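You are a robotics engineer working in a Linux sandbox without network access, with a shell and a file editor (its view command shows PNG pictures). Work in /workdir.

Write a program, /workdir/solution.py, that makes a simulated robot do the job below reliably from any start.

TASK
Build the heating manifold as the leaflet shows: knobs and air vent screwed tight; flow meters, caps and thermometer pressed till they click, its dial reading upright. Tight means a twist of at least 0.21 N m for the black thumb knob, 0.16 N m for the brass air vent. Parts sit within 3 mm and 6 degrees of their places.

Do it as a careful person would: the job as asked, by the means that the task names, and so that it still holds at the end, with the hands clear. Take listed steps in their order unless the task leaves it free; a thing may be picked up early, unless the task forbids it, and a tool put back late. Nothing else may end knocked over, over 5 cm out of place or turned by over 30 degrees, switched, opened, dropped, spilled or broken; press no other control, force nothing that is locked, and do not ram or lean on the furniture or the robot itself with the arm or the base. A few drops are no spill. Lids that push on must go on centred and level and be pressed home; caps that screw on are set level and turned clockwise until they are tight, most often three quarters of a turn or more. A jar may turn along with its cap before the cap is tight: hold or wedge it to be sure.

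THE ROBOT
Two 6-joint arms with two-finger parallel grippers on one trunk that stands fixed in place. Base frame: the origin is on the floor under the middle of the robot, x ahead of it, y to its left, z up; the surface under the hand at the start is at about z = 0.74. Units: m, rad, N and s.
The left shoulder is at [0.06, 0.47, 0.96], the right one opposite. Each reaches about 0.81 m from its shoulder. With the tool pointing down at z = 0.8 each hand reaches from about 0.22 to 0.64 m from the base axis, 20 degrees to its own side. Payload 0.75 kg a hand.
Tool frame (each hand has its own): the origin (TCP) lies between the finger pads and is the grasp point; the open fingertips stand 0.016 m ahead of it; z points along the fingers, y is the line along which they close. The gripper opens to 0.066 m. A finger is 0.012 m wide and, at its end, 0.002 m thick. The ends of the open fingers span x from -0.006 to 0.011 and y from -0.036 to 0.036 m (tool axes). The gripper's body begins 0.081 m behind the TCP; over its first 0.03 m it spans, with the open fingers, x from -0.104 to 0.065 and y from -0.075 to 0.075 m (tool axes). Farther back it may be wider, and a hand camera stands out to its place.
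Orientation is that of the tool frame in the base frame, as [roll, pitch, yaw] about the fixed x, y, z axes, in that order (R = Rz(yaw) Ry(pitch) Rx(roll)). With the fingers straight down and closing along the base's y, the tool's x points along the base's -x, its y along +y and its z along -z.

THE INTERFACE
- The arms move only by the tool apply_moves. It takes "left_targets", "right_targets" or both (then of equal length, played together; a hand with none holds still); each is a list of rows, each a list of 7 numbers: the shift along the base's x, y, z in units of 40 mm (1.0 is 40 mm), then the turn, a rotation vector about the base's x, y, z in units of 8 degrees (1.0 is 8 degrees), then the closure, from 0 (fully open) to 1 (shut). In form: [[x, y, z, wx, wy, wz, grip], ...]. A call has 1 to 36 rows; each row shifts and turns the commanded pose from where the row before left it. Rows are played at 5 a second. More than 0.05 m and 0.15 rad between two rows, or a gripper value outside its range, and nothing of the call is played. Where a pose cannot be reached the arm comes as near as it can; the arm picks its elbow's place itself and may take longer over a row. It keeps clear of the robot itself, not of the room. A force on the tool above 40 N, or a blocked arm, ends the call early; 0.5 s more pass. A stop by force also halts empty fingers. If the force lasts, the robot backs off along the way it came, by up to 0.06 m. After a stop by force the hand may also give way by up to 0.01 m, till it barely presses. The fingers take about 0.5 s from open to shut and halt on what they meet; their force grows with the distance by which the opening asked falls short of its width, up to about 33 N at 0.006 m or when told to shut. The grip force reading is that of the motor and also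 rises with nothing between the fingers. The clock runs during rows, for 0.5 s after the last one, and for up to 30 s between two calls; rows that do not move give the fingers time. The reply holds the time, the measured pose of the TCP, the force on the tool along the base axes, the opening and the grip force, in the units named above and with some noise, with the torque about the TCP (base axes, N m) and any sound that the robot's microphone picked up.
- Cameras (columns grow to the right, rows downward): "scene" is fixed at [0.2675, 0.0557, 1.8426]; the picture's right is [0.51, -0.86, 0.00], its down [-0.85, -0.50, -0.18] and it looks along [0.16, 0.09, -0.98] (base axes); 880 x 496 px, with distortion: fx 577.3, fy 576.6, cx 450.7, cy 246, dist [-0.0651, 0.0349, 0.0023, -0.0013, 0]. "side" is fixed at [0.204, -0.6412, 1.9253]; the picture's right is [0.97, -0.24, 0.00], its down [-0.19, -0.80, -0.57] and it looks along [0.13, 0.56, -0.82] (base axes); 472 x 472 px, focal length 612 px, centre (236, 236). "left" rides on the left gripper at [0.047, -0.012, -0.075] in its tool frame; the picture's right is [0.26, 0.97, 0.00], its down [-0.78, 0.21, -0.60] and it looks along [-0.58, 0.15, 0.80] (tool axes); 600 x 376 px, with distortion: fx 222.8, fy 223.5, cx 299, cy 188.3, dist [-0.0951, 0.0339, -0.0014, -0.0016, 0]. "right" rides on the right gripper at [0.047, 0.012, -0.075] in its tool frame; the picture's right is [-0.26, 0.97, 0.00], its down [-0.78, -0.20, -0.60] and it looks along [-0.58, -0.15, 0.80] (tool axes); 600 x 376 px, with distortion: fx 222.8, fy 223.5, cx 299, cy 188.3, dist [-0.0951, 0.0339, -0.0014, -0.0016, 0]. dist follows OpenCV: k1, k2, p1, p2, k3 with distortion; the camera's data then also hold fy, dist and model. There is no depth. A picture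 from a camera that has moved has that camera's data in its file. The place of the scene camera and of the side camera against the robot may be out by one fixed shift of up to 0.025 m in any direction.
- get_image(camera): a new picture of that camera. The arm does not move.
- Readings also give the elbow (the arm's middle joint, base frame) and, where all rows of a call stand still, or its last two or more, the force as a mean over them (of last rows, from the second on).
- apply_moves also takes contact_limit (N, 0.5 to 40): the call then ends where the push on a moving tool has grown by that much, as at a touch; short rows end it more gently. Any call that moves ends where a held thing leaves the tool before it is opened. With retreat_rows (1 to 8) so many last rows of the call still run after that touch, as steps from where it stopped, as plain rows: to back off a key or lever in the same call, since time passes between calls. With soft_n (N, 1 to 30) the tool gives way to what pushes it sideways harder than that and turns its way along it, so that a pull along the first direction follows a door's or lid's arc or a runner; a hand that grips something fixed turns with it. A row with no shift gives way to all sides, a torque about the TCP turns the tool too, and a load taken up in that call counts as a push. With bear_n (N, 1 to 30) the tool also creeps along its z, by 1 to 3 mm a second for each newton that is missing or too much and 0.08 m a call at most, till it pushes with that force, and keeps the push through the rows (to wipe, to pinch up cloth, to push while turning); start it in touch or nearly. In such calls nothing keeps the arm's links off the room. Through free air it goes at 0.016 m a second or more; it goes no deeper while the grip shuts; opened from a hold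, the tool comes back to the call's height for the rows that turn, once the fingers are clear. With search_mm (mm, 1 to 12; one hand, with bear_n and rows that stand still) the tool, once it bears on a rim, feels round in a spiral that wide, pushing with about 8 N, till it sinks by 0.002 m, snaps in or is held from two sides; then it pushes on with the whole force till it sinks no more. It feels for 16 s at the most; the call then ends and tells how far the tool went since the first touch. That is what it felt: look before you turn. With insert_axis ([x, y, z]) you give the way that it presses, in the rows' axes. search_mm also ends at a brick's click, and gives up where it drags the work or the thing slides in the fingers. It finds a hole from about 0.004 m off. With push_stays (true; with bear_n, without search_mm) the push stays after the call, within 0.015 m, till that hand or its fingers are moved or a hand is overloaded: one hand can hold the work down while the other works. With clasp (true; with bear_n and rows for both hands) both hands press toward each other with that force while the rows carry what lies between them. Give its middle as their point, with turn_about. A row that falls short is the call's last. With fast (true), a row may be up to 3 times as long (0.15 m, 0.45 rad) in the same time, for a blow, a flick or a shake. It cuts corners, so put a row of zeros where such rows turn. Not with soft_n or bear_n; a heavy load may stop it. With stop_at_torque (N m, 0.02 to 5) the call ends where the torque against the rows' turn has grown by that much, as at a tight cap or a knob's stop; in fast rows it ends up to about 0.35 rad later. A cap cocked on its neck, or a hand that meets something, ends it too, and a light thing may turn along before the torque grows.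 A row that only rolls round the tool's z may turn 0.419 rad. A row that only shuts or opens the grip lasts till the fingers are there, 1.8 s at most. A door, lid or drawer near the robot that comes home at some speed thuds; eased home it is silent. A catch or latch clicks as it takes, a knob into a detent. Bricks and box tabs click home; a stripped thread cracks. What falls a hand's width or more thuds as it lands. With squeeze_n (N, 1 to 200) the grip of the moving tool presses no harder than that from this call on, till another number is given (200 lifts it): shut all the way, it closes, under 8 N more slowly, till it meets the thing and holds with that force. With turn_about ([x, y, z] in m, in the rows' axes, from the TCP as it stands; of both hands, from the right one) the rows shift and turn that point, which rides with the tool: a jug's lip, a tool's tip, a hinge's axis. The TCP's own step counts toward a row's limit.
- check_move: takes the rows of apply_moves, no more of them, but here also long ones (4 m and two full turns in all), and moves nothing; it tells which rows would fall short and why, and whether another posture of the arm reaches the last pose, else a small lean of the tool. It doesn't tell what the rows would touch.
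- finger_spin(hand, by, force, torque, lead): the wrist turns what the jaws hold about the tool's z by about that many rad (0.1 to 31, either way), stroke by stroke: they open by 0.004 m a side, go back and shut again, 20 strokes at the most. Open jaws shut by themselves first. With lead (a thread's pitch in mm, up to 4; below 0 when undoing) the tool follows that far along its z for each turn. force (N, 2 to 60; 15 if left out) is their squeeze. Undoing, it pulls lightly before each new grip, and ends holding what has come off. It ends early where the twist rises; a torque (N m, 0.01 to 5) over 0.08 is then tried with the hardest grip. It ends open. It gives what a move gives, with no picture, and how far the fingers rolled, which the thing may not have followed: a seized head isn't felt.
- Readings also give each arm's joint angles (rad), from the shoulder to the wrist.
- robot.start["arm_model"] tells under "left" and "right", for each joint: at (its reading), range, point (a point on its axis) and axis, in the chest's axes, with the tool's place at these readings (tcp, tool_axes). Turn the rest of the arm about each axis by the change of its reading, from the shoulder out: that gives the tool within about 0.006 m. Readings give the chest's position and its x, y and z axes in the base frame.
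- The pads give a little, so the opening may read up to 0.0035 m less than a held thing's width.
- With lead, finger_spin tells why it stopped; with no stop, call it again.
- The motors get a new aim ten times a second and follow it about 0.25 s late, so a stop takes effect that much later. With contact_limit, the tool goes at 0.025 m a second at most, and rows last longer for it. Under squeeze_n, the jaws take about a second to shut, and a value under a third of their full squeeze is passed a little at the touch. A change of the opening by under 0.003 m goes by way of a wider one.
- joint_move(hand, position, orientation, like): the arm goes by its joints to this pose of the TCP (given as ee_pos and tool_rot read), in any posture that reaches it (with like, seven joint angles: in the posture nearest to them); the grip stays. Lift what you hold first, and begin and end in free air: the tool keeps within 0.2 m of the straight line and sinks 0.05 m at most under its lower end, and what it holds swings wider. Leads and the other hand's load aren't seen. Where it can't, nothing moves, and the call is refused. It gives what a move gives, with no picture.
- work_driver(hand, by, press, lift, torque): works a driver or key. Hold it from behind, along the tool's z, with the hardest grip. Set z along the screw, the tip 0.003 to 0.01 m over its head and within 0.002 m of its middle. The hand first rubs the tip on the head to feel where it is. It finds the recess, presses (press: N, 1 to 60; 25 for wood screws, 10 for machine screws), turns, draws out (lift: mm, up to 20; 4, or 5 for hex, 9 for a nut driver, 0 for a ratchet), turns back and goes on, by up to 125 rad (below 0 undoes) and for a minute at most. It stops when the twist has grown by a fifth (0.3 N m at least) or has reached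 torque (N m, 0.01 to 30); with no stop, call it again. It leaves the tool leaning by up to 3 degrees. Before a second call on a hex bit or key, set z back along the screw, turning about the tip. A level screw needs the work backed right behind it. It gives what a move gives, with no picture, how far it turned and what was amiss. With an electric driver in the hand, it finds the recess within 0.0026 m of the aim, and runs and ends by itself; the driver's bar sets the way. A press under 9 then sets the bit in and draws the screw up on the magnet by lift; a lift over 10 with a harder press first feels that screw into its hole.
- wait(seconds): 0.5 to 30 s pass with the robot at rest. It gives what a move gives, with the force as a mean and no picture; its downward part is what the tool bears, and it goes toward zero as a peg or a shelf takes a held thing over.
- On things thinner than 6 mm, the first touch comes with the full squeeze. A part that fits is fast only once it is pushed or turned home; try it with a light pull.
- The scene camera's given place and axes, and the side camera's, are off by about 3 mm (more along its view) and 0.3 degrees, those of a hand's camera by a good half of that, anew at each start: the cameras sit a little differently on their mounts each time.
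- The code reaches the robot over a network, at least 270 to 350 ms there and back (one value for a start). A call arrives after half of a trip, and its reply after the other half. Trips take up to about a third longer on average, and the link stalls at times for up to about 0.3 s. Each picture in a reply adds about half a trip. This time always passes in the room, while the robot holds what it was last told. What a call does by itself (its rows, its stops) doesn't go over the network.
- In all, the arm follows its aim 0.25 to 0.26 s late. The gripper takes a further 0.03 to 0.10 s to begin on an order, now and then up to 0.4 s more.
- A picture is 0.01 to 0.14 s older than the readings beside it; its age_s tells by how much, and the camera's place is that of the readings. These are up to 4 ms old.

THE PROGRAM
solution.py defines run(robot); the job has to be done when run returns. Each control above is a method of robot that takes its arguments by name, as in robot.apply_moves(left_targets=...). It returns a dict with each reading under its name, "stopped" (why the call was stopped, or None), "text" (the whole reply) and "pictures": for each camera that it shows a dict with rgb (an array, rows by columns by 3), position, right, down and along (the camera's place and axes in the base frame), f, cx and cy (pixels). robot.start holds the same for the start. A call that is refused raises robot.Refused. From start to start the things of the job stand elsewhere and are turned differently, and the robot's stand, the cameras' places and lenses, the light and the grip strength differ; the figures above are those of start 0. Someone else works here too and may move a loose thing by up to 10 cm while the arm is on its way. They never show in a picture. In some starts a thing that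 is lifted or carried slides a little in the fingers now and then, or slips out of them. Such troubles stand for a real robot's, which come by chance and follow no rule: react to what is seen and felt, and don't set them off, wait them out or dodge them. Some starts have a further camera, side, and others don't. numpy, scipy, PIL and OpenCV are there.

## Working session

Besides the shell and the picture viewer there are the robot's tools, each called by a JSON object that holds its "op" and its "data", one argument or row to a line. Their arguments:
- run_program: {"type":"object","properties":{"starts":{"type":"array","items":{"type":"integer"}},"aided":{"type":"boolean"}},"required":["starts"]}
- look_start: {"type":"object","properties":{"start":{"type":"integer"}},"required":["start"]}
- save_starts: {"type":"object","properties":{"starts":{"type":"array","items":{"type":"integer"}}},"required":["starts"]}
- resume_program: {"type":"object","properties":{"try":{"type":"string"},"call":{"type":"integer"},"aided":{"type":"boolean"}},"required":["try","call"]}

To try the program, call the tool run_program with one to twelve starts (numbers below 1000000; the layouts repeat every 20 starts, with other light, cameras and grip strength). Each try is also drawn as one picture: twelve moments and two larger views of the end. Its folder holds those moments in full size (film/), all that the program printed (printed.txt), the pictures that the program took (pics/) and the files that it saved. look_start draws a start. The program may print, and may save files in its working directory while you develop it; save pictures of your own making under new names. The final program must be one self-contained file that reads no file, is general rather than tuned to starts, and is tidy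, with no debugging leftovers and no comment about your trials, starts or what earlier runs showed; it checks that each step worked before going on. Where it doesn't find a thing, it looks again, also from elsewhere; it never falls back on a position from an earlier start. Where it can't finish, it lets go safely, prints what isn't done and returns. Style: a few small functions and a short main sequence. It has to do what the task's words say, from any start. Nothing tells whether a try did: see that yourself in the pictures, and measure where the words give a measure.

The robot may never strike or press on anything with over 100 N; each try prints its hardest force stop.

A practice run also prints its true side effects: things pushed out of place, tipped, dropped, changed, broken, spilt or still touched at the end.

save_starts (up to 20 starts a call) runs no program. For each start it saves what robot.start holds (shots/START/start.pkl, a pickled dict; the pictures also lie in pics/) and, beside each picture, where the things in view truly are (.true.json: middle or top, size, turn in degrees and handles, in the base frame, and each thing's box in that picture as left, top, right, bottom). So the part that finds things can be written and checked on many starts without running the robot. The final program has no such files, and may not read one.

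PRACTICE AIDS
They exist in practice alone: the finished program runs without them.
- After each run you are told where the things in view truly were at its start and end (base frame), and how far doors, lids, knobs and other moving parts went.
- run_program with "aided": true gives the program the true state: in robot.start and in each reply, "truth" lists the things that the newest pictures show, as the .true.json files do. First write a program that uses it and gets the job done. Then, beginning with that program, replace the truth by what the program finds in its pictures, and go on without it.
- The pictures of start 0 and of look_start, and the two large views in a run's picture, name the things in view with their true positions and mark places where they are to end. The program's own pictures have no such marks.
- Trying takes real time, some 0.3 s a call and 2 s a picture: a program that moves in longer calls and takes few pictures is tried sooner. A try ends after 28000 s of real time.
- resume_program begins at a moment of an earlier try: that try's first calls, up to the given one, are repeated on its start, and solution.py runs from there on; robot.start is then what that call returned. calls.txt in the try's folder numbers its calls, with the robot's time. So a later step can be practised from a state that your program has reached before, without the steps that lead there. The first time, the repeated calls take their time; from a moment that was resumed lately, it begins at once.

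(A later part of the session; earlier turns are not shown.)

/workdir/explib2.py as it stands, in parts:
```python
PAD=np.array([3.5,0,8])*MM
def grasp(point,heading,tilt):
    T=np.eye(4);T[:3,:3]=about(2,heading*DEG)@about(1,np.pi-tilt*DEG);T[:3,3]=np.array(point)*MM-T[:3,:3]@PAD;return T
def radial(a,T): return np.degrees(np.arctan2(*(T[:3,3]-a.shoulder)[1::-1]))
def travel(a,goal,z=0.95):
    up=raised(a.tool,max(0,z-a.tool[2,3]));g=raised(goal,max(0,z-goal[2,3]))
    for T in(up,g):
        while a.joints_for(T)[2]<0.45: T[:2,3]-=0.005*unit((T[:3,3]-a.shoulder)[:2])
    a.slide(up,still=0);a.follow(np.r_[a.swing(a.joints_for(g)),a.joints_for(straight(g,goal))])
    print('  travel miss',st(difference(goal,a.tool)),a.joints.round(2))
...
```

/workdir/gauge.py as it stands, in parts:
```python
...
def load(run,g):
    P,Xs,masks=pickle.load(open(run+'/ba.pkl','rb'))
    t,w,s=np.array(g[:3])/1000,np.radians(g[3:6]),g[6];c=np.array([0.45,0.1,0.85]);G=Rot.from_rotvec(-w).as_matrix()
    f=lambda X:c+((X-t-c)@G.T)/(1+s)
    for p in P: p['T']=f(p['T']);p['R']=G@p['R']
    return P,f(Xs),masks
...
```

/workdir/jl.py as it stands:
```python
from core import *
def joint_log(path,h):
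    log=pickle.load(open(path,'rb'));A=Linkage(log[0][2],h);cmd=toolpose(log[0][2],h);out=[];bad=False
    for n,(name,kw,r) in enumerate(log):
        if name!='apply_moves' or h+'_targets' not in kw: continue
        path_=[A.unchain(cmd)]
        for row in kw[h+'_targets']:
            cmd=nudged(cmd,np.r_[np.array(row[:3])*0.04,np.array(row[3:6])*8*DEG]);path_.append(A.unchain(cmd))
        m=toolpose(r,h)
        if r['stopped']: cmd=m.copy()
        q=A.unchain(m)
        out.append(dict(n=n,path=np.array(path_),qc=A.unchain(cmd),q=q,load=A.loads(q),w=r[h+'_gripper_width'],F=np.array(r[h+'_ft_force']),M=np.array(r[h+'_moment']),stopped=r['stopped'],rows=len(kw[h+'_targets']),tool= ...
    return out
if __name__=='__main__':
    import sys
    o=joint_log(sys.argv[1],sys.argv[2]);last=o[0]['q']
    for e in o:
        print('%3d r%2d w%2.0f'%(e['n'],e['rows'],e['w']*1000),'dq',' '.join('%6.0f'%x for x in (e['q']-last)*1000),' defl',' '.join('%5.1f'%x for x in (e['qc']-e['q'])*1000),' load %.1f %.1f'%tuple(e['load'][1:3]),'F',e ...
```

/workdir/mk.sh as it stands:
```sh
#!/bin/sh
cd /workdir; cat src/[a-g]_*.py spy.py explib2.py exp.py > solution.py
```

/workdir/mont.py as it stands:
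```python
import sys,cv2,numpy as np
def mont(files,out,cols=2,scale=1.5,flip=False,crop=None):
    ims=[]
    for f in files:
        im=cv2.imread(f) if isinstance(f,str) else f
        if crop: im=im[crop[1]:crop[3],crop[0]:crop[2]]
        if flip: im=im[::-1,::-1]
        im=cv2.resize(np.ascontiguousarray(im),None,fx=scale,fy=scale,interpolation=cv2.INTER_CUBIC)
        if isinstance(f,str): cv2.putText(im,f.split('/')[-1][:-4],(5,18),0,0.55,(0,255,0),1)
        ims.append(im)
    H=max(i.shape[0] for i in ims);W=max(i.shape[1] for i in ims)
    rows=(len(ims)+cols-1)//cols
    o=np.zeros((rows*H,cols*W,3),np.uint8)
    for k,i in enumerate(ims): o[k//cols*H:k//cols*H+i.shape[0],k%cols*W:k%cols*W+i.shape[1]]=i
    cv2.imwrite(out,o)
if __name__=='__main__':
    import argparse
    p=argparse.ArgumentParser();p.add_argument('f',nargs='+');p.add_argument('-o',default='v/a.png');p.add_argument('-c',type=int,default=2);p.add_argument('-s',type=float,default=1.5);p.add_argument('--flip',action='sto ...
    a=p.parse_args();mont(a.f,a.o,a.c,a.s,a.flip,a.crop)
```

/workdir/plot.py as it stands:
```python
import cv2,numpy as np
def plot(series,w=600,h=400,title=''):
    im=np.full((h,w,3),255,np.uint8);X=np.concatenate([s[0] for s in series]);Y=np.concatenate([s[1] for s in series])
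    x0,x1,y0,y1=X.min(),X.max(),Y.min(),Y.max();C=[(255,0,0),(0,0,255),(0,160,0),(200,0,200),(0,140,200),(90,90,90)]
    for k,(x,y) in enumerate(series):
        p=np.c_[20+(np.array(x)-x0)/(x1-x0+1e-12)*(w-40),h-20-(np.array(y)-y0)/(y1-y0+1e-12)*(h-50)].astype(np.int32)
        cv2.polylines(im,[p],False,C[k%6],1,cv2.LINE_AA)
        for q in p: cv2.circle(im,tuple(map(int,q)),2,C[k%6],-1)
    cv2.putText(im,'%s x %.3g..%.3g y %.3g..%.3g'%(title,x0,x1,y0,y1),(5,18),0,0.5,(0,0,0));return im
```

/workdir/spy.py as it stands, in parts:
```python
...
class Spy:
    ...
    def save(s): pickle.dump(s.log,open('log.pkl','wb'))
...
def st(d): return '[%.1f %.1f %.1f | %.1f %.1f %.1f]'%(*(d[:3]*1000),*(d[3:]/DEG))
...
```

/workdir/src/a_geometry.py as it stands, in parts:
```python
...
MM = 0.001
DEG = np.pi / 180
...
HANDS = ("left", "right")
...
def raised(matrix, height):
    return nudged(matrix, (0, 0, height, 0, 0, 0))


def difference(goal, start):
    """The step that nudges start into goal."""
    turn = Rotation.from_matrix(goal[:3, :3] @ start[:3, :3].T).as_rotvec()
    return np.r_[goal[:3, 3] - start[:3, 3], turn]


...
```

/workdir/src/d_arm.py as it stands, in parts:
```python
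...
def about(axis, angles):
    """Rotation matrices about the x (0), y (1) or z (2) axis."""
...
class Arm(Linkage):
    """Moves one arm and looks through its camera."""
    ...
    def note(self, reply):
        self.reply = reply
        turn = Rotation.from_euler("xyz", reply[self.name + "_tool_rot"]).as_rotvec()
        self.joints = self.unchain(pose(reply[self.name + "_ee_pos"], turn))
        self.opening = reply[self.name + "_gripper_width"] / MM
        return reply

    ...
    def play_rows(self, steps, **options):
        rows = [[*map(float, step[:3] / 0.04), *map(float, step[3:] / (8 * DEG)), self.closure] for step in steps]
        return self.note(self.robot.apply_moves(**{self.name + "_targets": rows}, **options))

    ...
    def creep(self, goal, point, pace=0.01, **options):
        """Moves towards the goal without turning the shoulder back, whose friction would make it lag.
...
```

View /workdir/v/a.png

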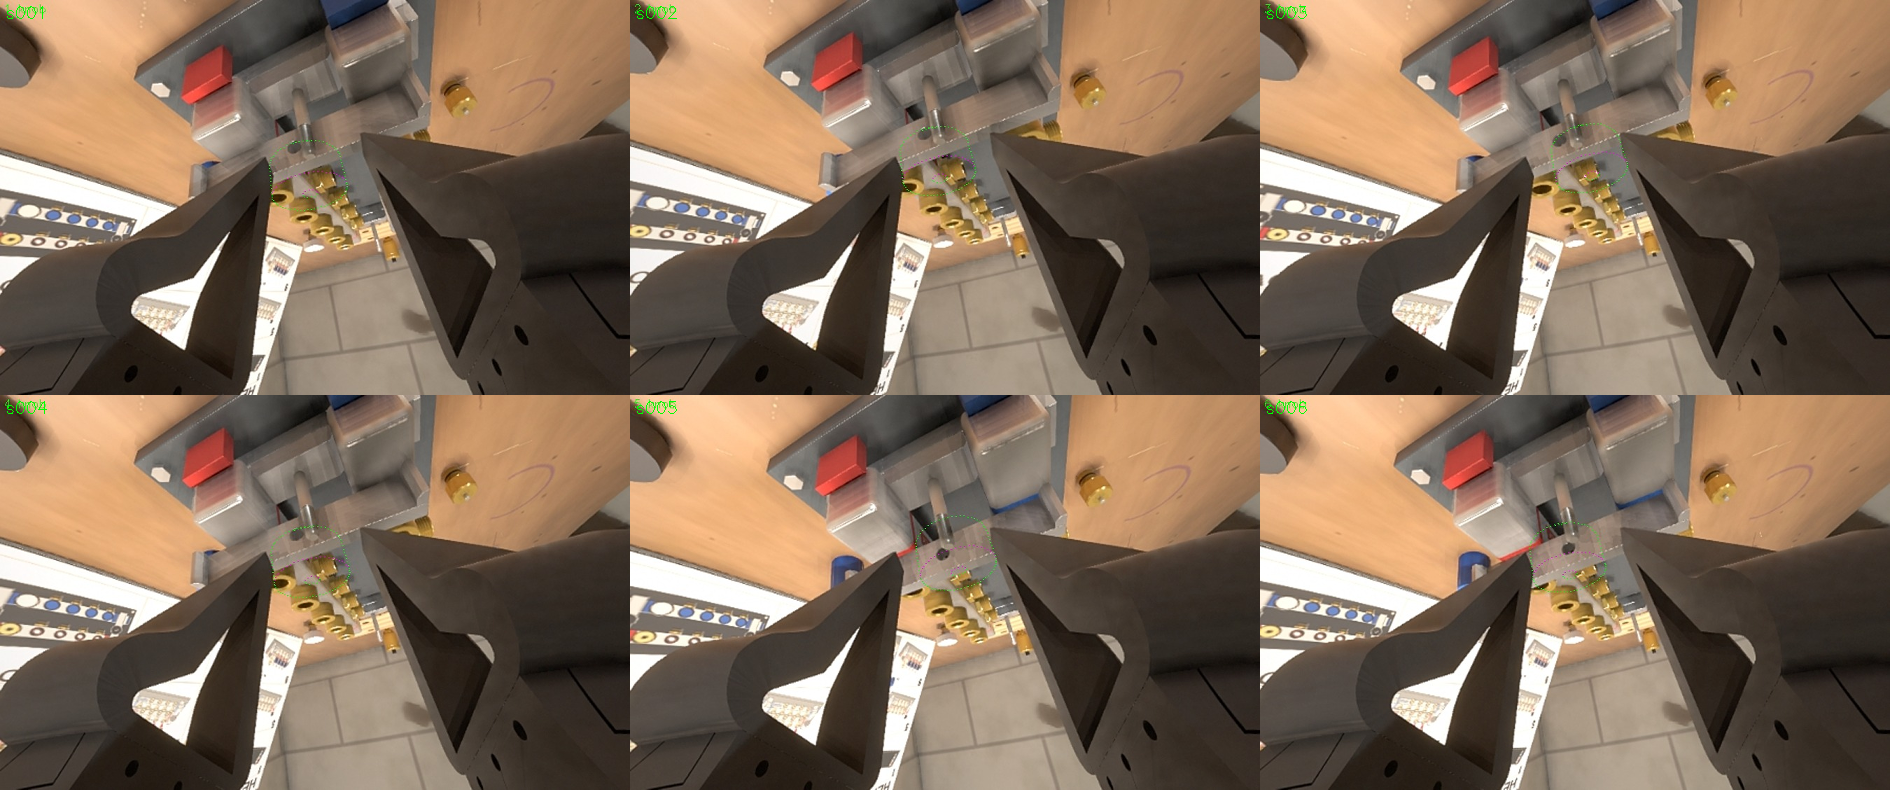

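```bash
cd /workdir && cat > /tmp/a.py <<'E'
from core import *
a=pickle.load(open('runs/011_start0/log.pkl','rb'));b=pickle.load(open('runs/012_start0/log.pkl','rb'))
for k in('clock','right_ee_pos','right_tool_rot','right_gripper_width'): print(k,a[124][2][k],b[0][2][k])
print(a[125][1],b[1][1]);print(a[125][2]['right_ee_pos'],b[1][2]['right_ee_pos'],a[125][2]['clock'],b[1][2]['clock'],list(b[0][2]['pictures']))
E
python3 - < /tmp/a.py; ls runs/012_start0/film; sed -n 1,3p runs/012_start0/calls.txt | cut -c1-200;  sed -n 122,128p runs/012_start0/calls.txt | cut -c1-150; python3 mont.py runs/012_start0/film/0[0-3]*.png -s 1 -c 2 -o v/a.png
```

```text
clock 215.1 210.6
right_ee_pos [0.5293, -0.0286, 0.8431] [0.5301, -0.0295, 0.8441]
right_tool_rot [3.072, 0.51, -2.11] [3.068, 0.515, -2.113]
right_gripper_width 0.0284 0.0287
{'right_targets': [[-0.03105144081486655, 0.035922625561662924, -0.06644144974205235, 0.01006559840413519, 0.001945883974837959, 0.010850393150183227, 1.0], [-0.023119667792959042, 0.027446440865521934, -0.06638039166311227, 0.010092484785519308, 0.0019255814055758112, 0.005690059506289237, 1.0], [0.0, 0.0, 0.0, 0.0, 0.0, 0.0, 1.0], [0.0, 0.0, 0.0, 0.0, 0.0, 0.0, 1.0], [0.0, 0.0, 0.0, 0.0, 0.0, 0.0, 1.0]]} {'right_targets': [[-0.05149359129736908, 0.05428881768167297, -0.08327105737205853, -0.03033796133005606, -0.010407392910763928, 0.023343391799870883, 1.0], [-0.015328747045817437, 0.019444310768650802, -0.07901434997531764, -0.0117805769494725, 0.0003304589463138538, -0.001721608420179876, 1.0], [0.0, 0.0, 0.0, 0.0, 0.0, 0.0, 1.0], [0.0, 0.0, 0.0, 0.0, 0.0, 0.0, 1.0], [0.0, 0.0, 0.0, 0.0, 0.0, 0.0, 1.0]]}
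[0.5267, -0.0263, 0.84] [0.5255, -0.025, 0.8396] 217.0 212.5 []
00_0s.png
01_29s.png
02_56s.png
03_81s.png
04_102s.png
05_132s.png
06_156s.png
07_194s.png
08_241s.png
09_302s.png
10_375s.png
11_450s.png
1 1.3 s apply_moves
2 4.3 s apply_moves
3 4.7 s get_image
122 208.0 s apply_moves
123 209.3 s apply_moves
124 210.6 s apply_moves
125 212.5 s apply_moves
126 214.4 s apply_moves
127 216.5 s apply_moves
128 221.0 s apply_moves
```

View /workdir/v/a.png

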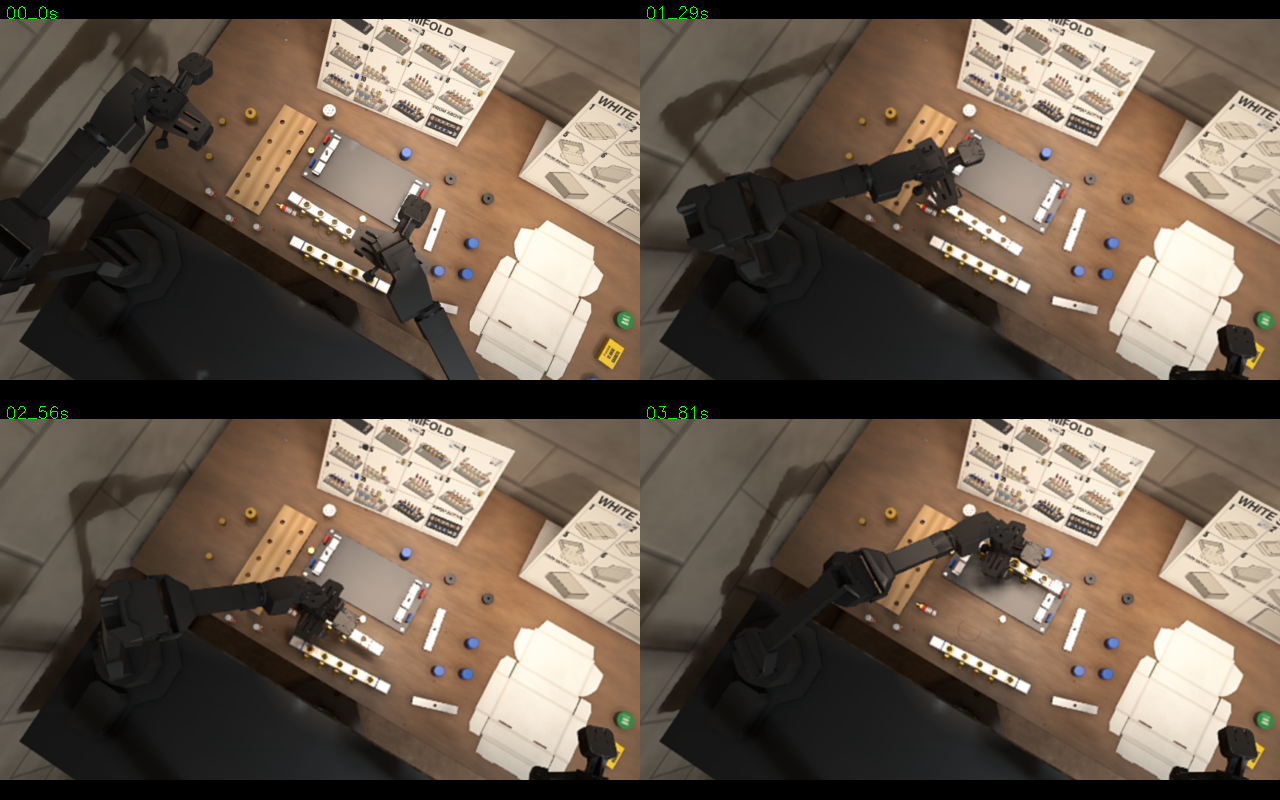

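```bash
cd /workdir && cat > /tmp/a.py <<'E'
from jl import *
from scipy.optimize import least_squares
runs=['008_start0','010_start0','011_start0','010_start20','010_start40','011_start60']
def data(r,h):
    o=joint_log('runs/%s/log.pkl'%r,h)
    for i,e in enumerate(o):
        e['dq']=e['q']-o[i-1]['q'] if i else e['q']*0
        e['dc']=e['qc']-e['path'][0]
        e['ok']=i>0 and not e['stopped'] and not o[i-1]['stopped'] and np.abs(e['dq']).max()<0.09 and abs(e['w']-o[i-1]['w'])<0.001 and (e['w']>0.06 or e['tool'][2,3]>0.825 and e['w']<0.035) and e['q'][2]>0.6
    return o
def sim(o,j,b0,b1,al):
    f=0;res=[]
    for e in o:
        f0=f;b=abs(b0)+abs(b1*e['load'][j])
        for d in np.diff(e['path'][:,j])*1000: f=np.clip(f+al*d,-b,b)
        if e['ok']: res.append(e['dq'][j]*1000-(e['dc'][j]*1000-(f-f0)))
    return np.array(res)
for r in runs:
  for h in HANDS:
    o=data(r,h);n=sum(e['ok'] for e in o)
    if n<8: continue
    s='%s %s n%d '%(r,h[0],n)
    for j in range(6):
        best=min((np.sqrt((sim(o,j,b*(j!=1),b*(j==1)/10,al)**2).mean()),b,al) for b in (0,1,2,3,4,5,6,8,10,12,14,16,18,21,24,28) for al in(.3,.5,.7,.85,1))
        s+='| b%2d a%.2f r%.1f/%.1f '%(best[1],best[2],best[0],np.sqrt((sim(o,j,0,0,1)**2).mean()))
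    print(s)
o=data('011_start0','right')
for e in o:
    if e['n']>75: print('%3d r%2d w%2.0f'%(e['n'],e['rows'],e['w']*1000),'dc',' '.join('%6.1f'%x for x in e['dc']*1000),' dq',' '.join('%6.1f'%x for x in e['dq']*1000),e['ok'])
E
python3 - < /tmp/a.py
```

```text
008_start0 l n12 | b 3 a0.85 r1.5/4.2 | b16 a1.00 r3.7/17.6 | b 5 a0.30 r5.4/6.5 | b 1 a0.50 r4.1/4.2 | b 1 a0.70 r5.1/5.4 | b 0 a0.30 r4.2/4.2 
010_start0 l n15 | b 3 a1.00 r1.5/4.0 | b16 a1.00 r2.0/13.0 | b 3 a1.00 r3.4/4.9 | b 3 a1.00 r4.6/5.8 | b 0 a0.30 r4.7/4.7 | b 3 a1.00 r6.5/7.7 
010_start0 r n46 | b 2 a1.00 r2.4/4.1 | b16 a1.00 r3.0/12.9 | b 4 a0.85 r4.4/6.1 | b 2 a1.00 r5.1/5.8 | b 2 a0.85 r4.6/5.1 | b 1 a0.50 r6.2/6.4 
011_start0 l n8 | b 2 a1.00 r2.0/3.1 | b16 a0.50 r1.5/10.4 | b 2 a1.00 r2.0/3.5 | b 3 a0.85 r4.5/5.2 | b 0 a0.30 r3.6/3.6 | b 3 a1.00 r4.9/5.4 
011_start0 r n25 | b 2 a0.85 r1.9/3.2 | b24 a1.00 r4.1/7.0 | b 4 a1.00 r5.0/6.3 | b 2 a0.30 r5.8/6.2 | b 1 a1.00 r4.8/5.1 | b 0 a0.30 r6.6/6.6 
010_start20 l n17 | b 3 a1.00 r1.7/3.8 | b16 a1.00 r2.9/14.3 | b 3 a1.00 r2.4/5.3 | b 2 a0.50 r4.8/5.7 | b 2 a1.00 r2.2/2.8 | b 3 a1.00 r6.3/7.8 
010_start20 r n39 | b 1 a0.30 r2.7/3.0 | b28 a0.85 r5.5/10.1 | b 5 a0.50 r6.0/7.2 | b 3 a0.50 r3.8/4.8 | b 2 a0.85 r5.7/5.9 | b 5 a0.30 r4.6/4.9 
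010_start40 l n13 | b 3 a1.00 r1.3/3.8 | b12 a0.85 r2.1/9.9 | b10 a0.50 r4.0/8.5 | b 4 a0.50 r5.9/6.6 | b 1 a0.30 r5.7/5.8 | b 2 a0.50 r7.8/8.0 
010_start40 r n41 | b 2 a0.70 r2.8/3.9 | b16 a1.00 r3.9/14.4 | b 5 a0.70 r5.3/7.0 | b 2 a1.00 r5.0/6.0 | b 1 a0.30 r6.8/6.9 | b 2 a1.00 r5.9/6.4 
011_start60 l n9 | b 3 a1.00 r1.2/3.7 | b18 a0.70 r2.0/11.0 | b 5 a0.70 r3.1/7.1 | b 3 a0.70 r2.4/2.8 | b 4 a0.30 r4.0/4.7 | b 3 a0.70 r4.6/4.9 
011_start60 r n25 | b 2 a1.00 r1.8/3.6 | b28 a0.85 r2.6/2.7 | b 3 a0.30 r4.3/5.3 | b 4 a0.70 r5.1/7.3 | b 1 a0.30 r7.2/7.2 | b 6 a0.50 r4.7/6.1 
 77 r 2 w66 dc   -6.9   12.2   -8.0  -24.9  -31.1   44.9  dq   -7.5   12.4    0.4  -33.0  -33.2   51.8 True
 78 r 4 w66 dc   12.0   61.4   -1.4  -63.5  -48.4   73.7  dq    9.6   58.5   -1.6  -79.4  -53.5   92.2 False
 80 r 3 w66 dc   -9.2   32.0   -8.2  -21.6   -8.2   18.4  dq   -6.0   26.8   -2.0  -10.0  -10.8   -0.6 True
 81 r 2 w66 dc    8.6    4.7   -7.2  -10.5    6.5   17.8  dq    5.5    5.7  -11.2   -6.8   10.3   10.7 True
 82 r 1 w28 dc    0.0    0.0    0.0    0.0    0.0    0.0  dq    5.2    2.4   -2.7    0.4   -3.2    5.7 False
 83 r 1 w19 dc    0.0    0.0    0.0    0.0    0.0    0.0  dq    0.8    0.4   -2.2   -2.5    1.6    3.1 False
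 84 r 8 w19 dc    0.0 -158.0    0.7  136.0   95.2 -156.0  dq   -7.5 -118.7   -0.7  145.4   94.2 -166.4 False
 86 r 4 w19 dc   -0.0 -137.1  -67.5  136.1  173.6 -174.3  dq   -1.4 -142.5  -59.7  126.9  169.4 -162.3 False
 87 r13 w19 dc  100.9  460.6 -637.7    1.9  290.6  124.8  dq  103.5  429.1 -635.7    8.7  289.7  119.1 False
 88 r 2 w19 dc   -7.5   -1.3   32.5  -13.7  -36.3   30.3  dq   -3.1    0.8   33.7  -21.7  -37.0   36.3 True
 90 r 2 w19 dc    3.7   -1.2   24.7    4.4  -33.4    9.9  dq    0.8    2.5   24.1   -3.3  -29.6   20.9 True
 92 r 2 w19 dc   -3.9    5.6   -5.1    3.4  -11.2   -5.1  dq   -0.4    0.3    0.6    2.3   -8.9   -6.6 True
 93 r 6 w19 dc   -0.9   14.2   14.5   -9.1  -21.0   15.6  dq   -0.3    9.3   14.9   -3.5  -30.4   10.4 False
 94 r 5 w19 dc   -0.6   16.8   -9.9   -6.5   -1.8   11.3  dq    2.1   23.0   -9.5   -4.3   -0.9    9.4 False
 95 r 5 w19 dc   -2.7    4.0   16.3   -7.3  -13.4   10.7  dq   -0.2    2.3    5.0   -3.6   -9.3    6.2 False
 96 r 5 w19 dc   -2.5   11.8    6.0   -8.0  -13.6   11.6  dq    0.7    5.3   11.2  -16.4  -21.0   21.8 False
 97 r 1 w36 dc    0.0    0.0    0.0    0.0    0.0    0.0  dq  -11.8    7.2    1.5   -0.3    4.9    1.3 False
 98 r 6 w36 dc   -0.0 -102.9  -50.7   39.7   97.2  -65.6  dq   -0.2  -58.5  -65.2   41.9  108.7  -73.3 False
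 99 r 1 w66 dc    0.0    0.0    0.0    0.0    0.0    0.0  dq   -0.3   -3.7    5.6   -1.0   -4.9   -0.0 False
101 r 4 w66 dc   -0.0  -20.2 -248.3   57.0  254.4 -138.1  dq   -1.5  -32.2 -266.7   63.7  261.0 -141.7 False
102 r16 w66 dc -454.0   -8.3  505.4  446.8 -586.8 -960.2  dq -457.5  -31.3  510.4  480.6 -572.2 -991.9 False
104 r 3 w66 dc   12.9   33.1  -22.3  -41.8  -35.9   33.7  dq   10.5   32.2  -10.8  -43.8  -34.0   41.2 True
105 r 4 w66 dc   -8.7   52.8   -1.3    7.6  -59.6   -8.5  dq   -8.0   53.3   -6.4   15.4  -61.3  -19.6 True
107 r 3 w66 dc   12.6   24.0   -5.7  -17.5  -10.1   16.3  dq   10.3   19.4    0.9  -18.4  -13.8   19.4 True
108 r 2 w66 dc   -9.6    3.2   -4.7   11.5    3.1   -9.5  dq   -4.7    2.6    2.5    2.4   -4.8   -8.0 True
109 r 2 w66 dc    5.9    0.9   -7.7    5.1    6.4    2.3  dq   -0.2    5.9  -12.4   10.7   11.2    0.4 True
110 r 1 w37 dc    0.0    0.0    0.0    0.0    0.0    0.0  dq    1.1    0.4   -0.4    1.0   -4.0   -0.1 False
111 r 1 w28 dc    0.0    0.0    0.0    0.0    0.0    0.0  dq   -0.3    0.4   -0.3    2.0    2.0   -1.8 False
112 r 8 w28 dc   -0.1 -139.3  -13.1   -0.0  114.5   -4.9  dq    2.2 -100.7  -20.1   -9.6  116.8    7.4 False
114 r 4 w28 dc   -0.0  -91.6 -101.5    4.7  193.1   -6.0  dq   -0.7  -87.2 -112.9    2.1  201.3    1.5 False
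115 r11 w28 dc  268.2   74.4   58.7  274.4  -57.4 -535.9  dq  271.5   41.8   46.0  268.2  -39.5 -536.4 False
116 r 3 w28 dc    1.0   20.4    3.0  -16.4  -30.0   11.0  dq   -1.3   21.9    4.4   -3.6  -32.9    3.1 True
118 r 2 w28 dc    3.9   15.1  -14.7   -3.9    3.3   11.4  dq    0.4   14.6   -2.7   -8.7   -1.4   13.8 True
120 r 2 w28 dc    6.2    5.3    9.4   -3.1  -17.1    7.3  dq    4.9   11.6   -2.8    1.3   -5.6   -0.2 True
121 r 4 w28 dc    1.6  -13.8    2.1   -2.7    1.3    9.2  dq   -0.2   -9.2   -3.1   -5.9   -9.8   15.0 True
122 r 2 w28 dc    1.6    0.5   12.3    3.2   -1.1   -8.9  dq    4.3    0.1    9.0   -3.9    3.5    1.7 True
123 r 2 w28 dc   -8.7    0.9    2.6    6.9   -4.5  -10.3  dq   -3.0    0.5    0.7    1.6   -1.0  -10.2 True
124 r 2 w28 dc    2.4    0.5    1.6    4.7   -3.1    0.2  dq   -0.5    0.3    0.3    1.7    0.1    0.1 True
125 r 5 w28 dc    4.9    6.9    6.0    5.8  -14.1   -3.7  dq    2.7    1.6   10.1   15.7  -12.2   -5.3 True
126 r 5 w28 dc   -7.9   11.3   -7.4  -11.7  -10.2   -1.8  dq   -1.8    9.7    1.0   -8.7  -12.4   -2.3 True
127 r 4 w28 dc   -0.0    7.2    0.4    7.1   -5.9   -2.3  dq   -0.4    0.8    7.2    6.9  -16.4   -4.1 True
128 r 5 w28 dc    2.0   12.2   -4.0   -5.0    4.4   -2.2  dq    0.5    3.6   -1.1   -0.7    1.8   -2.0 True
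```

```bash
cd /workdir && cp exp.py exp_012.py && cat > exp.py <<'E'
def run(robot):
    robot=Spy(robot)
    try:
        a=Arm(robot,'right');G=grasp((527,-22,860),44,32);travel(a,G,0.92);a.creep(raised(G,-0.01),PAD)
        q0=a.joints.copy();T0=a.tool
        def show(t): print(t,' '.join('%5.1f'%x for x in (a.joints-q0)*1000),st(difference(a.tool,T0)))
        for k in range(14): a.play_rows([np.zeros(6)]);show('1row')
        for k in range(8): a.play_rows([np.zeros(6)]*8);show('8row')
        for k in range(4): a.note(robot.wait(seconds=1));show('wait')
        for k in range(8): a.play_rows([np.r_[0,0,-0.002,0,0,0]],contact_limit=20);show('cl  ')
        for k in range(8): a.play_rows([np.r_[0,0,-0.002,0,0,0]]);show('down')
    finally: robot.save()
E
./mk.sh
```

```text
(no output)
```

{"op": "run_program", "data": {
  "starts": [0]
}}

```text
start 0: the program ran to its end; ended at 66 s after 45 calls; force stops 0; side effects: none; picture: runs/013_start0/film.png
truly, at the start (base frame, m): red-banded supply bar middle [0.374, 0.113, 0.762], turned -92.0 degrees; blue-banded return bar middle [0.29, 0.049, 0.762], turned -86.0 degrees; clamp bridge middle [0.331, -0.21, 0.747], turned 17.0 degrees; clamp bridge middle [0.5, -0.119, 0.747], turned 98.0 degrees; brass valve insert middle [0.367, 0.492, 0.754], turned -83.0 degrees; brass valve insert middle [0.518, 0.265, 0.754], turned -8.0 degrees; brass valve insert middle [0.428, 0.056, 0.754], turned -10.0 degrees; brass valve insert middle [0.468, 0.516, 0.754], turned -95.0 degrees; black thumb knob middle [0.644, -0.203, 0.749], turned 107.0 degrees; black thumb knob middle [0.64, -0.092, 0.749], turned -36.0 degrees; flow meter middle [0.255, 0.349, 0.769], turned 24.0 degrees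; blue valve cap middle [0.515, -0.217, 0.757], turned -168.0 degrees; flow meter middle [0.271, 0.276, 0.769], turned 14.0 degrees; blue valve cap middle [0.639, 0.044, 0.757], turned -170.0 degrees; flow meter middle [0.286, 0.43, 0.769], turned -91.0 degrees; blue valve cap middle [0.41, -0.175, 0.757], turned -148.0 degrees
truly, at the end (base frame, m): red-banded supply bar middle [0.374, 0.113, 0.762], turned -92.0 degrees; blue-banded return bar middle [0.29, 0.049, 0.762], turned -86.0 degrees; clamp bridge middle [0.331, -0.21, 0.747], turned 17.0 degrees; clamp bridge middle [0.5, -0.119, 0.747], turned 98.0 degrees; brass valve insert middle [0.367, 0.492, 0.754], turned -83.0 degrees; brass valve insert middle [0.518, 0.265, 0.754], turned -8.0 degrees; brass valve insert middle [0.428, 0.056, 0.754], turned -10.0 degrees; brass valve insert middle [0.468, 0.516, 0.754], turned -95.0 degrees; black thumb knob middle [0.644, -0.203, 0.749], turned 107.0 degrees; black thumb knob middle [0.64, -0.092, 0.749], turned -36.0 degrees; flow meter middle [0.255, 0.349, 0.769], turned 24.0 degrees; blue valve cap middle [0.515, -0.217, 0.757], turned -168.0 degrees; flow meter middle [0.271, 0.276, 0.769], turned 14.0 degrees; blue valve cap middle [0.639, 0.044, 0.757], turned -170.0 degrees; flow meter middle [0.286, 0.43, 0.769], turned -91.0 degrees; blue valve cap middle [0.41, -0.175, 0.757], turned -148.0 degrees
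   0.2   2.1   4.3  -3.3  -1.5   1.0 [-0.6 -1.0 -2.9 | -0.3 0.1 0.0]
1row   0.3   2.3   5.1  -3.4  -2.4   1.2 [-0.7 -1.0 -3.2 | -0.3 0.1 0.0]
1row   0.3   2.1   5.0  -3.4  -2.2   1.2 [-0.7 -1.0 -3.1 | -0.3 0.1 0.0]
1row   0.1   3.2   3.0  -1.7   0.8  -0.4 [-0.8 -1.0 -3.3 | -0.4 0.2 0.1]
1row   0.1   3.4   3.2  -1.7   0.3  -0.4 [-0.8 -1.0 -3.5 | -0.4 0.2 0.1]
1row   0.1   3.4   4.6  -1.7  -1.1  -0.4 [-0.9 -1.1 -3.9 | -0.4 0.2 0.1]
8row   0.1   3.6   6.1  -1.7  -2.7  -0.4 [-1.0 -1.2 -4.4 | -0.4 0.2 0.1]
8row   0.2   5.3   3.1  -1.8   0.5  -0.2 [-1.0 -1.1 -4.7 | -0.4 0.3 0.1]
8row   0.1   5.5   3.9  -1.7  -0.4  -0.4 [-1.0 -1.2 -5.0 | -0.4 0.3 0.1]
8row   0.3   5.7   5.5  -1.9  -2.3   0.0 [-1.2 -1.2 -5.6 | -0.4 0.3 0.1]
8row   0.2   5.9   6.3  -1.8  -3.2  -0.2 [-1.2 -1.3 -5.9 | -0.4 0.3 0.1]
8row   0.2   6.5   5.0  -1.8  -1.6  -0.2 [-1.2 -1.3 -6.0 | -0.5 0.3 0.1]
8row   0.2   6.8   5.2  -1.8  -2.0  -0.2 [-1.2 -1.3 -6.2 | -0.5 0.3 0.1]
8row   0.2   7.2   5.5  -1.8  -2.7  -0.2 [-1.2 -1.3 -6.5 | -0.5 0.3 0.1]
wait   0.3   7.0   6.0  -2.0  -3.0   0.0 [-1.3 -1.3 -6.5 | -0.5 0.3 0.1]
wait   0.3   7.2   6.2  -2.0  -3.4   0.0 [-1.3 -1.3 -6.7 | -0.5 0.3 0.1]
wait   0.3   7.4   6.2  -2.0  -3.6   0.0 [-1.3 -1.3 -6.8 | -0.5 0.3 0.1]
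wait   0.3   7.5   6.3  -2.0  -3.9   0.0 [-1.3 -1.3 -6.9 | -0.5 0.3 0.1]
cl     0.3   8.1   5.6  -1.9  -4.7   0.0 [-1.1 -1.1 -6.9 | -0.4 0.3 0.1]
cl     0.3   8.4   5.0  -1.9  -6.4   0.0 [-0.8 -0.8 -6.7 | -0.4 0.2 0.1]
cl     0.5   9.2   7.4  -2.8 -11.7   0.0 [-0.7 -0.7 -7.6 | -0.3 0.1 0.1]
cl     0.3   9.0  11.1  -1.8 -19.1  -0.0 [-0.5 -0.5 -8.1 | -0.1 -0.0 0.1]
cl     1.0  13.8   9.3  -4.0 -20.1   2.3 [-0.5 -0.3 -10.4 | -0.2 0.0 0.0]
cl     0.6  15.6  11.4  -3.7 -25.9   1.7 [-0.2 -0.3 -11.7 | -0.1 -0.1 0.0]
cl     0.5  18.8  16.5  -1.9 -32.3   0.2 [-0.8 -0.7 -15.1 | -0.2 0.1 0.1]
cl     0.8  19.9  16.2  -3.9 -35.1   2.1 [-0.5 -0.4 -15.4 | -0.1 -0.1 0.0]
down   0.1  24.5  16.6  -2.4 -38.1  -0.6 [-0.4 -0.7 -18.2 | -0.2 0.0 0.1]
down   1.0  26.5  17.1  -4.1 -41.6   2.3 [-0.5 -0.3 -19.3 | -0.2 -0.0 0.0]
down   1.1  29.8  19.2  -4.2 -47.1   2.5 [-0.6 -0.3 -21.7 | -0.2 -0.0 0.0]
down   1.2  31.6  25.5  -4.3 -55.1   2.8 [-1.1 -0.7 -24.4 | -0.2 -0.0 0.0]
down   1.1  35.1  23.8  -4.2 -56.9   2.6 [-0.8 -0.5 -25.8 | -0.2 -0.0 0.0]
down   1.2  36.7  27.4  -4.3 -62.2   2.8 [-1.1 -0.7 -27.7 | -0.2 -0.0 0.0]
down   0.6  41.3  23.5  -3.7 -62.9   1.8 [-0.4 -0.5 -29.1 | -0.2 -0.0 0.0]
down   1.3  44.3  28.1  -4.5 -70.5   3.0 [-1.0 -0.5 -32.0 | -0.2 -0.0 0.0]
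```

```bash
cd /workdir && cat > exp.py <<'E'
def run(robot):
    robot=Spy(robot)
    try:
        rng=np.random.default_rng(1)
        for name,G in(('right',grasp((527,-22,940),44,32)),('left',grasp((400,300,940),-30,10))):
            a=Arm(robot,name);h=radial(a,G)*DEG;B=about(2,h)
            for rep in range(3):
                travel(a,G,0.97);a.creep(raised(G,-0.01),PAD)
                for k in range(24):
                    d=np.r_[rng.choice([-3,-1.5,0,0,1.5,3],2),[-3,-3,0][rep]]*MM;T0=a.tool
                    rows=[np.r_[B@d,0,0,0]] if rep!=1 else [np.r_[B@d,0,0,0]/2]*2+[np.zeros(6)]*2
                    a.play_rows(rows);m=difference(a.tool,T0)
                    print('D',name,rep,*(d*1000),*(m[:3]@B*1000).round(1),*(m[3:]@B*1000).round(1))
            travel(a,grasp((300,a.side*-450,1000),0,0),0.97)
    finally: robot.save()
E
sed -i 's/a.side\*-450/np.sign(a.shoulder[1])*450/' exp.py; ./mk.sh
```

```text
(no output)
```

{"op": "run_program", "data": {
  "starts": [0]
}}

```text
start 0: the program ran to its end; ended at 228 s after 166 calls; force stops 0; side effects: none; picture: runs/014_start0/film.png
truly, at the start (base frame, m): red-banded supply bar middle [0.374, 0.113, 0.762], turned -92.0 degrees; blue-banded return bar middle [0.29, 0.049, 0.762], turned -86.0 degrees; clamp bridge middle [0.331, -0.21, 0.747], turned 17.0 degrees; clamp bridge middle [0.5, -0.119, 0.747], turned 98.0 degrees; brass valve insert middle [0.367, 0.492, 0.754], turned -83.0 degrees; brass valve insert middle [0.518, 0.265, 0.754], turned -8.0 degrees; brass valve insert middle [0.428, 0.056, 0.754], turned -10.0 degrees; brass valve insert middle [0.468, 0.516, 0.754], turned -95.0 degrees; black thumb knob middle [0.644, -0.203, 0.749], turned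 107.0 degrees; black thumb knob middle [0.64, -0.092, 0.749], turned -36.0 degrees; flow meter middle [0.255, 0.349, 0.769], turned 24.0 degrees; blue valve cap middle [0.515, -0.217, 0.757], turned -168.0 degrees; flow meter middle [0.271, 0.276, 0.769], turned 14.0 degrees; blue valve cap middle [0.639, 0.044, 0.757], turned -170.0 degrees; flow meter middle [0.286, 0.43, 0.769], turned -91.0 degrees; blue valve cap middle [0.41, -0.175, 0.757], turned -148.0 degrees
truly, at the end (base frame, m): red-banded supply bar middle [0.374, 0.113, 0.762], turned -92.0 degrees; blue-banded return bar middle [0.29, 0.049, 0.762], turned -86.0 degrees; clamp bridge middle [0.331, -0.21, 0.747], turned 17.0 degrees; clamp bridge middle [0.5, -0.119, 0.747], turned 98.0 degrees; brass valve insert middle [0.367, 0.492, 0.754], turned -83.0 degrees; brass valve insert middle [0.518, 0.265, 0.754], turned -8.0 degrees; brass valve insert middle [0.428, 0.056, 0.754], turned -10.0 degrees; brass valve insert middle [0.468, 0.516, 0.754], turned -95.0 degrees; black thumb knob middle [0.644, -0.203, 0.749], turned 107.0 degrees; black thumb knob middle [0.64, -0.092, 0.749], turned -36.0 degrees; flow meter middle [0.255, 0.349, 0.769], turned 24.0 degrees; blue valve cap middle [0.515, -0.217, 0.757], turned -168.0 degrees; flow meter middle [0.271, 0.276, 0.769], turned 14.0 degrees; blue valve cap middle [0.639, 0.044, 0.757], turned -170.0 degrees; flow meter middle [0.286, 0.43, 0.769], turned -91.0 degrees; blue valve cap middle [0.41, -0.175, 0.757], turned -148.0 degrees
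0.0
D left 1 0.0 0.0 -3.0 0.4 0.1 -2.8 0.0 0.0 0.0
D left 1 1.5 0.0 -3.0 0.3 -0.6 -3.4 0.2 3.0 0.0
D left 1 -3.0 1.5 -3.0 -2.3 0.1 -5.0 -0.0 -0.0 0.0
D left 1 0.0 0.0 -3.0 -0.2 -0.1 -1.5 -0.1 -1.0 -0.0
D left 1 -3.0 0.0 -3.0 -3.5 0.1 -4.6 0.3 5.0 -0.0
D left 1 3.0 3.0 -3.0 1.1 3.1 -3.3 1.9 -1.1 -3.7
D left 1 -1.5 0.0 -3.0 0.9 0.2 -0.9 -1.2 -3.9 0.8
D left 1 -3.0 1.5 -3.0 -2.3 1.7 -4.4 0.1 1.0 0.0
D left 1 -1.5 0.0 -3.0 -2.1 -0.0 -3.4 1.1 1.9 0.2
D left 1 3.0 0.0 -3.0 0.8 0.0 -2.5 0.0 0.0 -0.0
D left 1 3.0 -1.5 -3.0 1.3 -0.0 -4.7 -1.7 5.1 2.7
D left 1 1.5 3.0 -3.0 1.2 1.4 -3.4 2.1 1.9 -2.7
D left 1 -3.0 -1.5 -3.0 0.6 -0.0 -1.3 -2.4 -6.9 0.7
D left 1 -3.0 -1.5 -3.0 -2.6 -1.3 -3.9 0.1 2.0 -0.0
D left 1 -1.5 -3.0 -3.0 -2.3 -3.5 -3.4 -2.0 0.1 1.7
D left 1 3.0 -1.5 -3.0 0.6 -0.9 -1.5 -0.1 -2.0 -0.0
D left 1 3.0 1.5 -3.0 1.7 0.0 -4.6 0.4 7.0 -2.0
D left 1 -1.5 1.5 -3.0 2.4 0.1 -0.7 1.3 -11.1 -0.7
D left 1 1.5 -3.0 -3.0 0.6 -0.9 -3.9 -1.7 4.1 2.7
D left 1 -3.0 0.0 -3.0 -1.2 -0.6 -2.1 -0.1 -2.0 0.0
D left 1 -3.0 0.0 -3.0 -2.8 0.0 -3.7 0.0 0.0 -0.0
D left 1 0.0 0.0 -3.0 -0.3 -0.0 -1.2 -0.2 -3.0 -0.0
D left 1 0.0 0.0 -3.0 0.0 0.1 -2.8 -0.1 -2.0 0.0
  travel miss [-0.5 -0.2 -2.2 | 0.1 -0.0 -0.3] [ 0.46  0.03  1.92  0.01  1.02 -0.07]
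D left 2 -1.5 0.0 0.0 -0.7 -0.1 -1.0 0.1 2.0 0.0
D left 2 0.0 3.0 0.0 -0.3 1.2 -1.1 3.1 -0.2 -11.4
D left 2 1.5 1.5 0.0 -0.0 1.2 -1.3 0.2 3.0 0.0
D left 2 0.0 0.0 0.0 0.1 0.0 0.0 -0.1 -2.0 0.0
D left 2 -1.5 0.0 0.0 0.0 0.1 -0.0 0.0 0.0 -0.0
D left 2 0.0 0.0 0.0 -0.0 0.1 -0.1 0.1 2.0 -0.0
D left 2 -3.0 -3.0 0.0 -3.1 -0.5 -2.7 -0.5 9.1 2.8
D left 2 -3.0 -1.5 0.0 -2.9 -1.8 -1.8 -0.8 3.1 -0.2
D left 2 0.0 -1.5 0.0 -0.3 -1.8 -0.4 -1.0 0.1 1.8
D left 2 -1.5 -1.5 0.0 -1.3 -0.9 0.5 1.0 -0.1 0.2
D left 2 1.5 -1.5 0.0 0.0 -2.2 0.0 -0.0 0.0 -0.0
D left 2 3.0 0.0 0.0 1.5 0.2 1.7 0.7 -5.1 0.2
D left 2 -3.0 3.0 0.0 -0.4 0.3 -0.3 -0.7 2.1 -3.1
D left 2 3.0 1.5 0.0 -0.0 1.7 -0.1 2.0 -0.1 0.3
D left 2 -3.0 1.5 0.0 -0.0 1.6 0.1 0.0 -0.0 -2.0
D left 2 1.5 1.5 0.0 -0.0 2.9 0.0 0.0 -0.0 0.0
D left 2 1.5 0.0 0.0 0.1 0.0 0.1 -0.1 -2.0 -0.0
D left 2 0.0 3.0 0.0 -0.0 2.3 0.4 0.0 -0.0 2.0
D left 2 3.0 1.5 0.0 2.3 1.7 1.2 -0.4 -5.0 -1.0
D left 2 0.0 0.0 0.0 0.9 -0.1 0.3 -0.1 -1.0 -0.0
D left 2 0.0 -3.0 0.0 0.3 -0.4 0.3 -0.1 -1.0 2.0
D left 2 -3.0 0.0 0.0 -0.6 -0.6 -0.3 0.1 2.0 -0.0
D left 2 0.0 -1.5 0.0 -0.4 -0.6 -0.8 -1.0 0.1 -0.2
D left 2 -1.5 -3.0 0.0 -0.4 -3.3 -0.4 -0.8 2.1 -0.2
  travel miss [-0.5 2.0 -7.1 | -0.1 0.6 -0.1] [ 0.09 -0.37  2.1  -0.    1.41  0.09]
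```

```bash
cd /workdir && cat > /tmp/a.py <<'E'
from core import *
from plot import plot
from mont import mont
L=[l.split() for l in open('runs/014_start0/printed.txt') if l.startswith('D ')]
ims=[]
for name in('right','left'):
    for rep in '012':
        X=np.array([[float(x) for x in l[3:]] for l in L if l[1]==name and l[2]==rep]);C=np.cumsum(X,0);n=np.arange(len(X))
        for j,t in((0,'radial'),(1,'tang')):
            ims.append(plot([(n,C[:,j]),(n,C[:,3+j])],470,250,name+rep+t))
mont(ims,'v/a.png',4,1)
E
python3 - < /tmp/a.py
```

```text
(no output)
```

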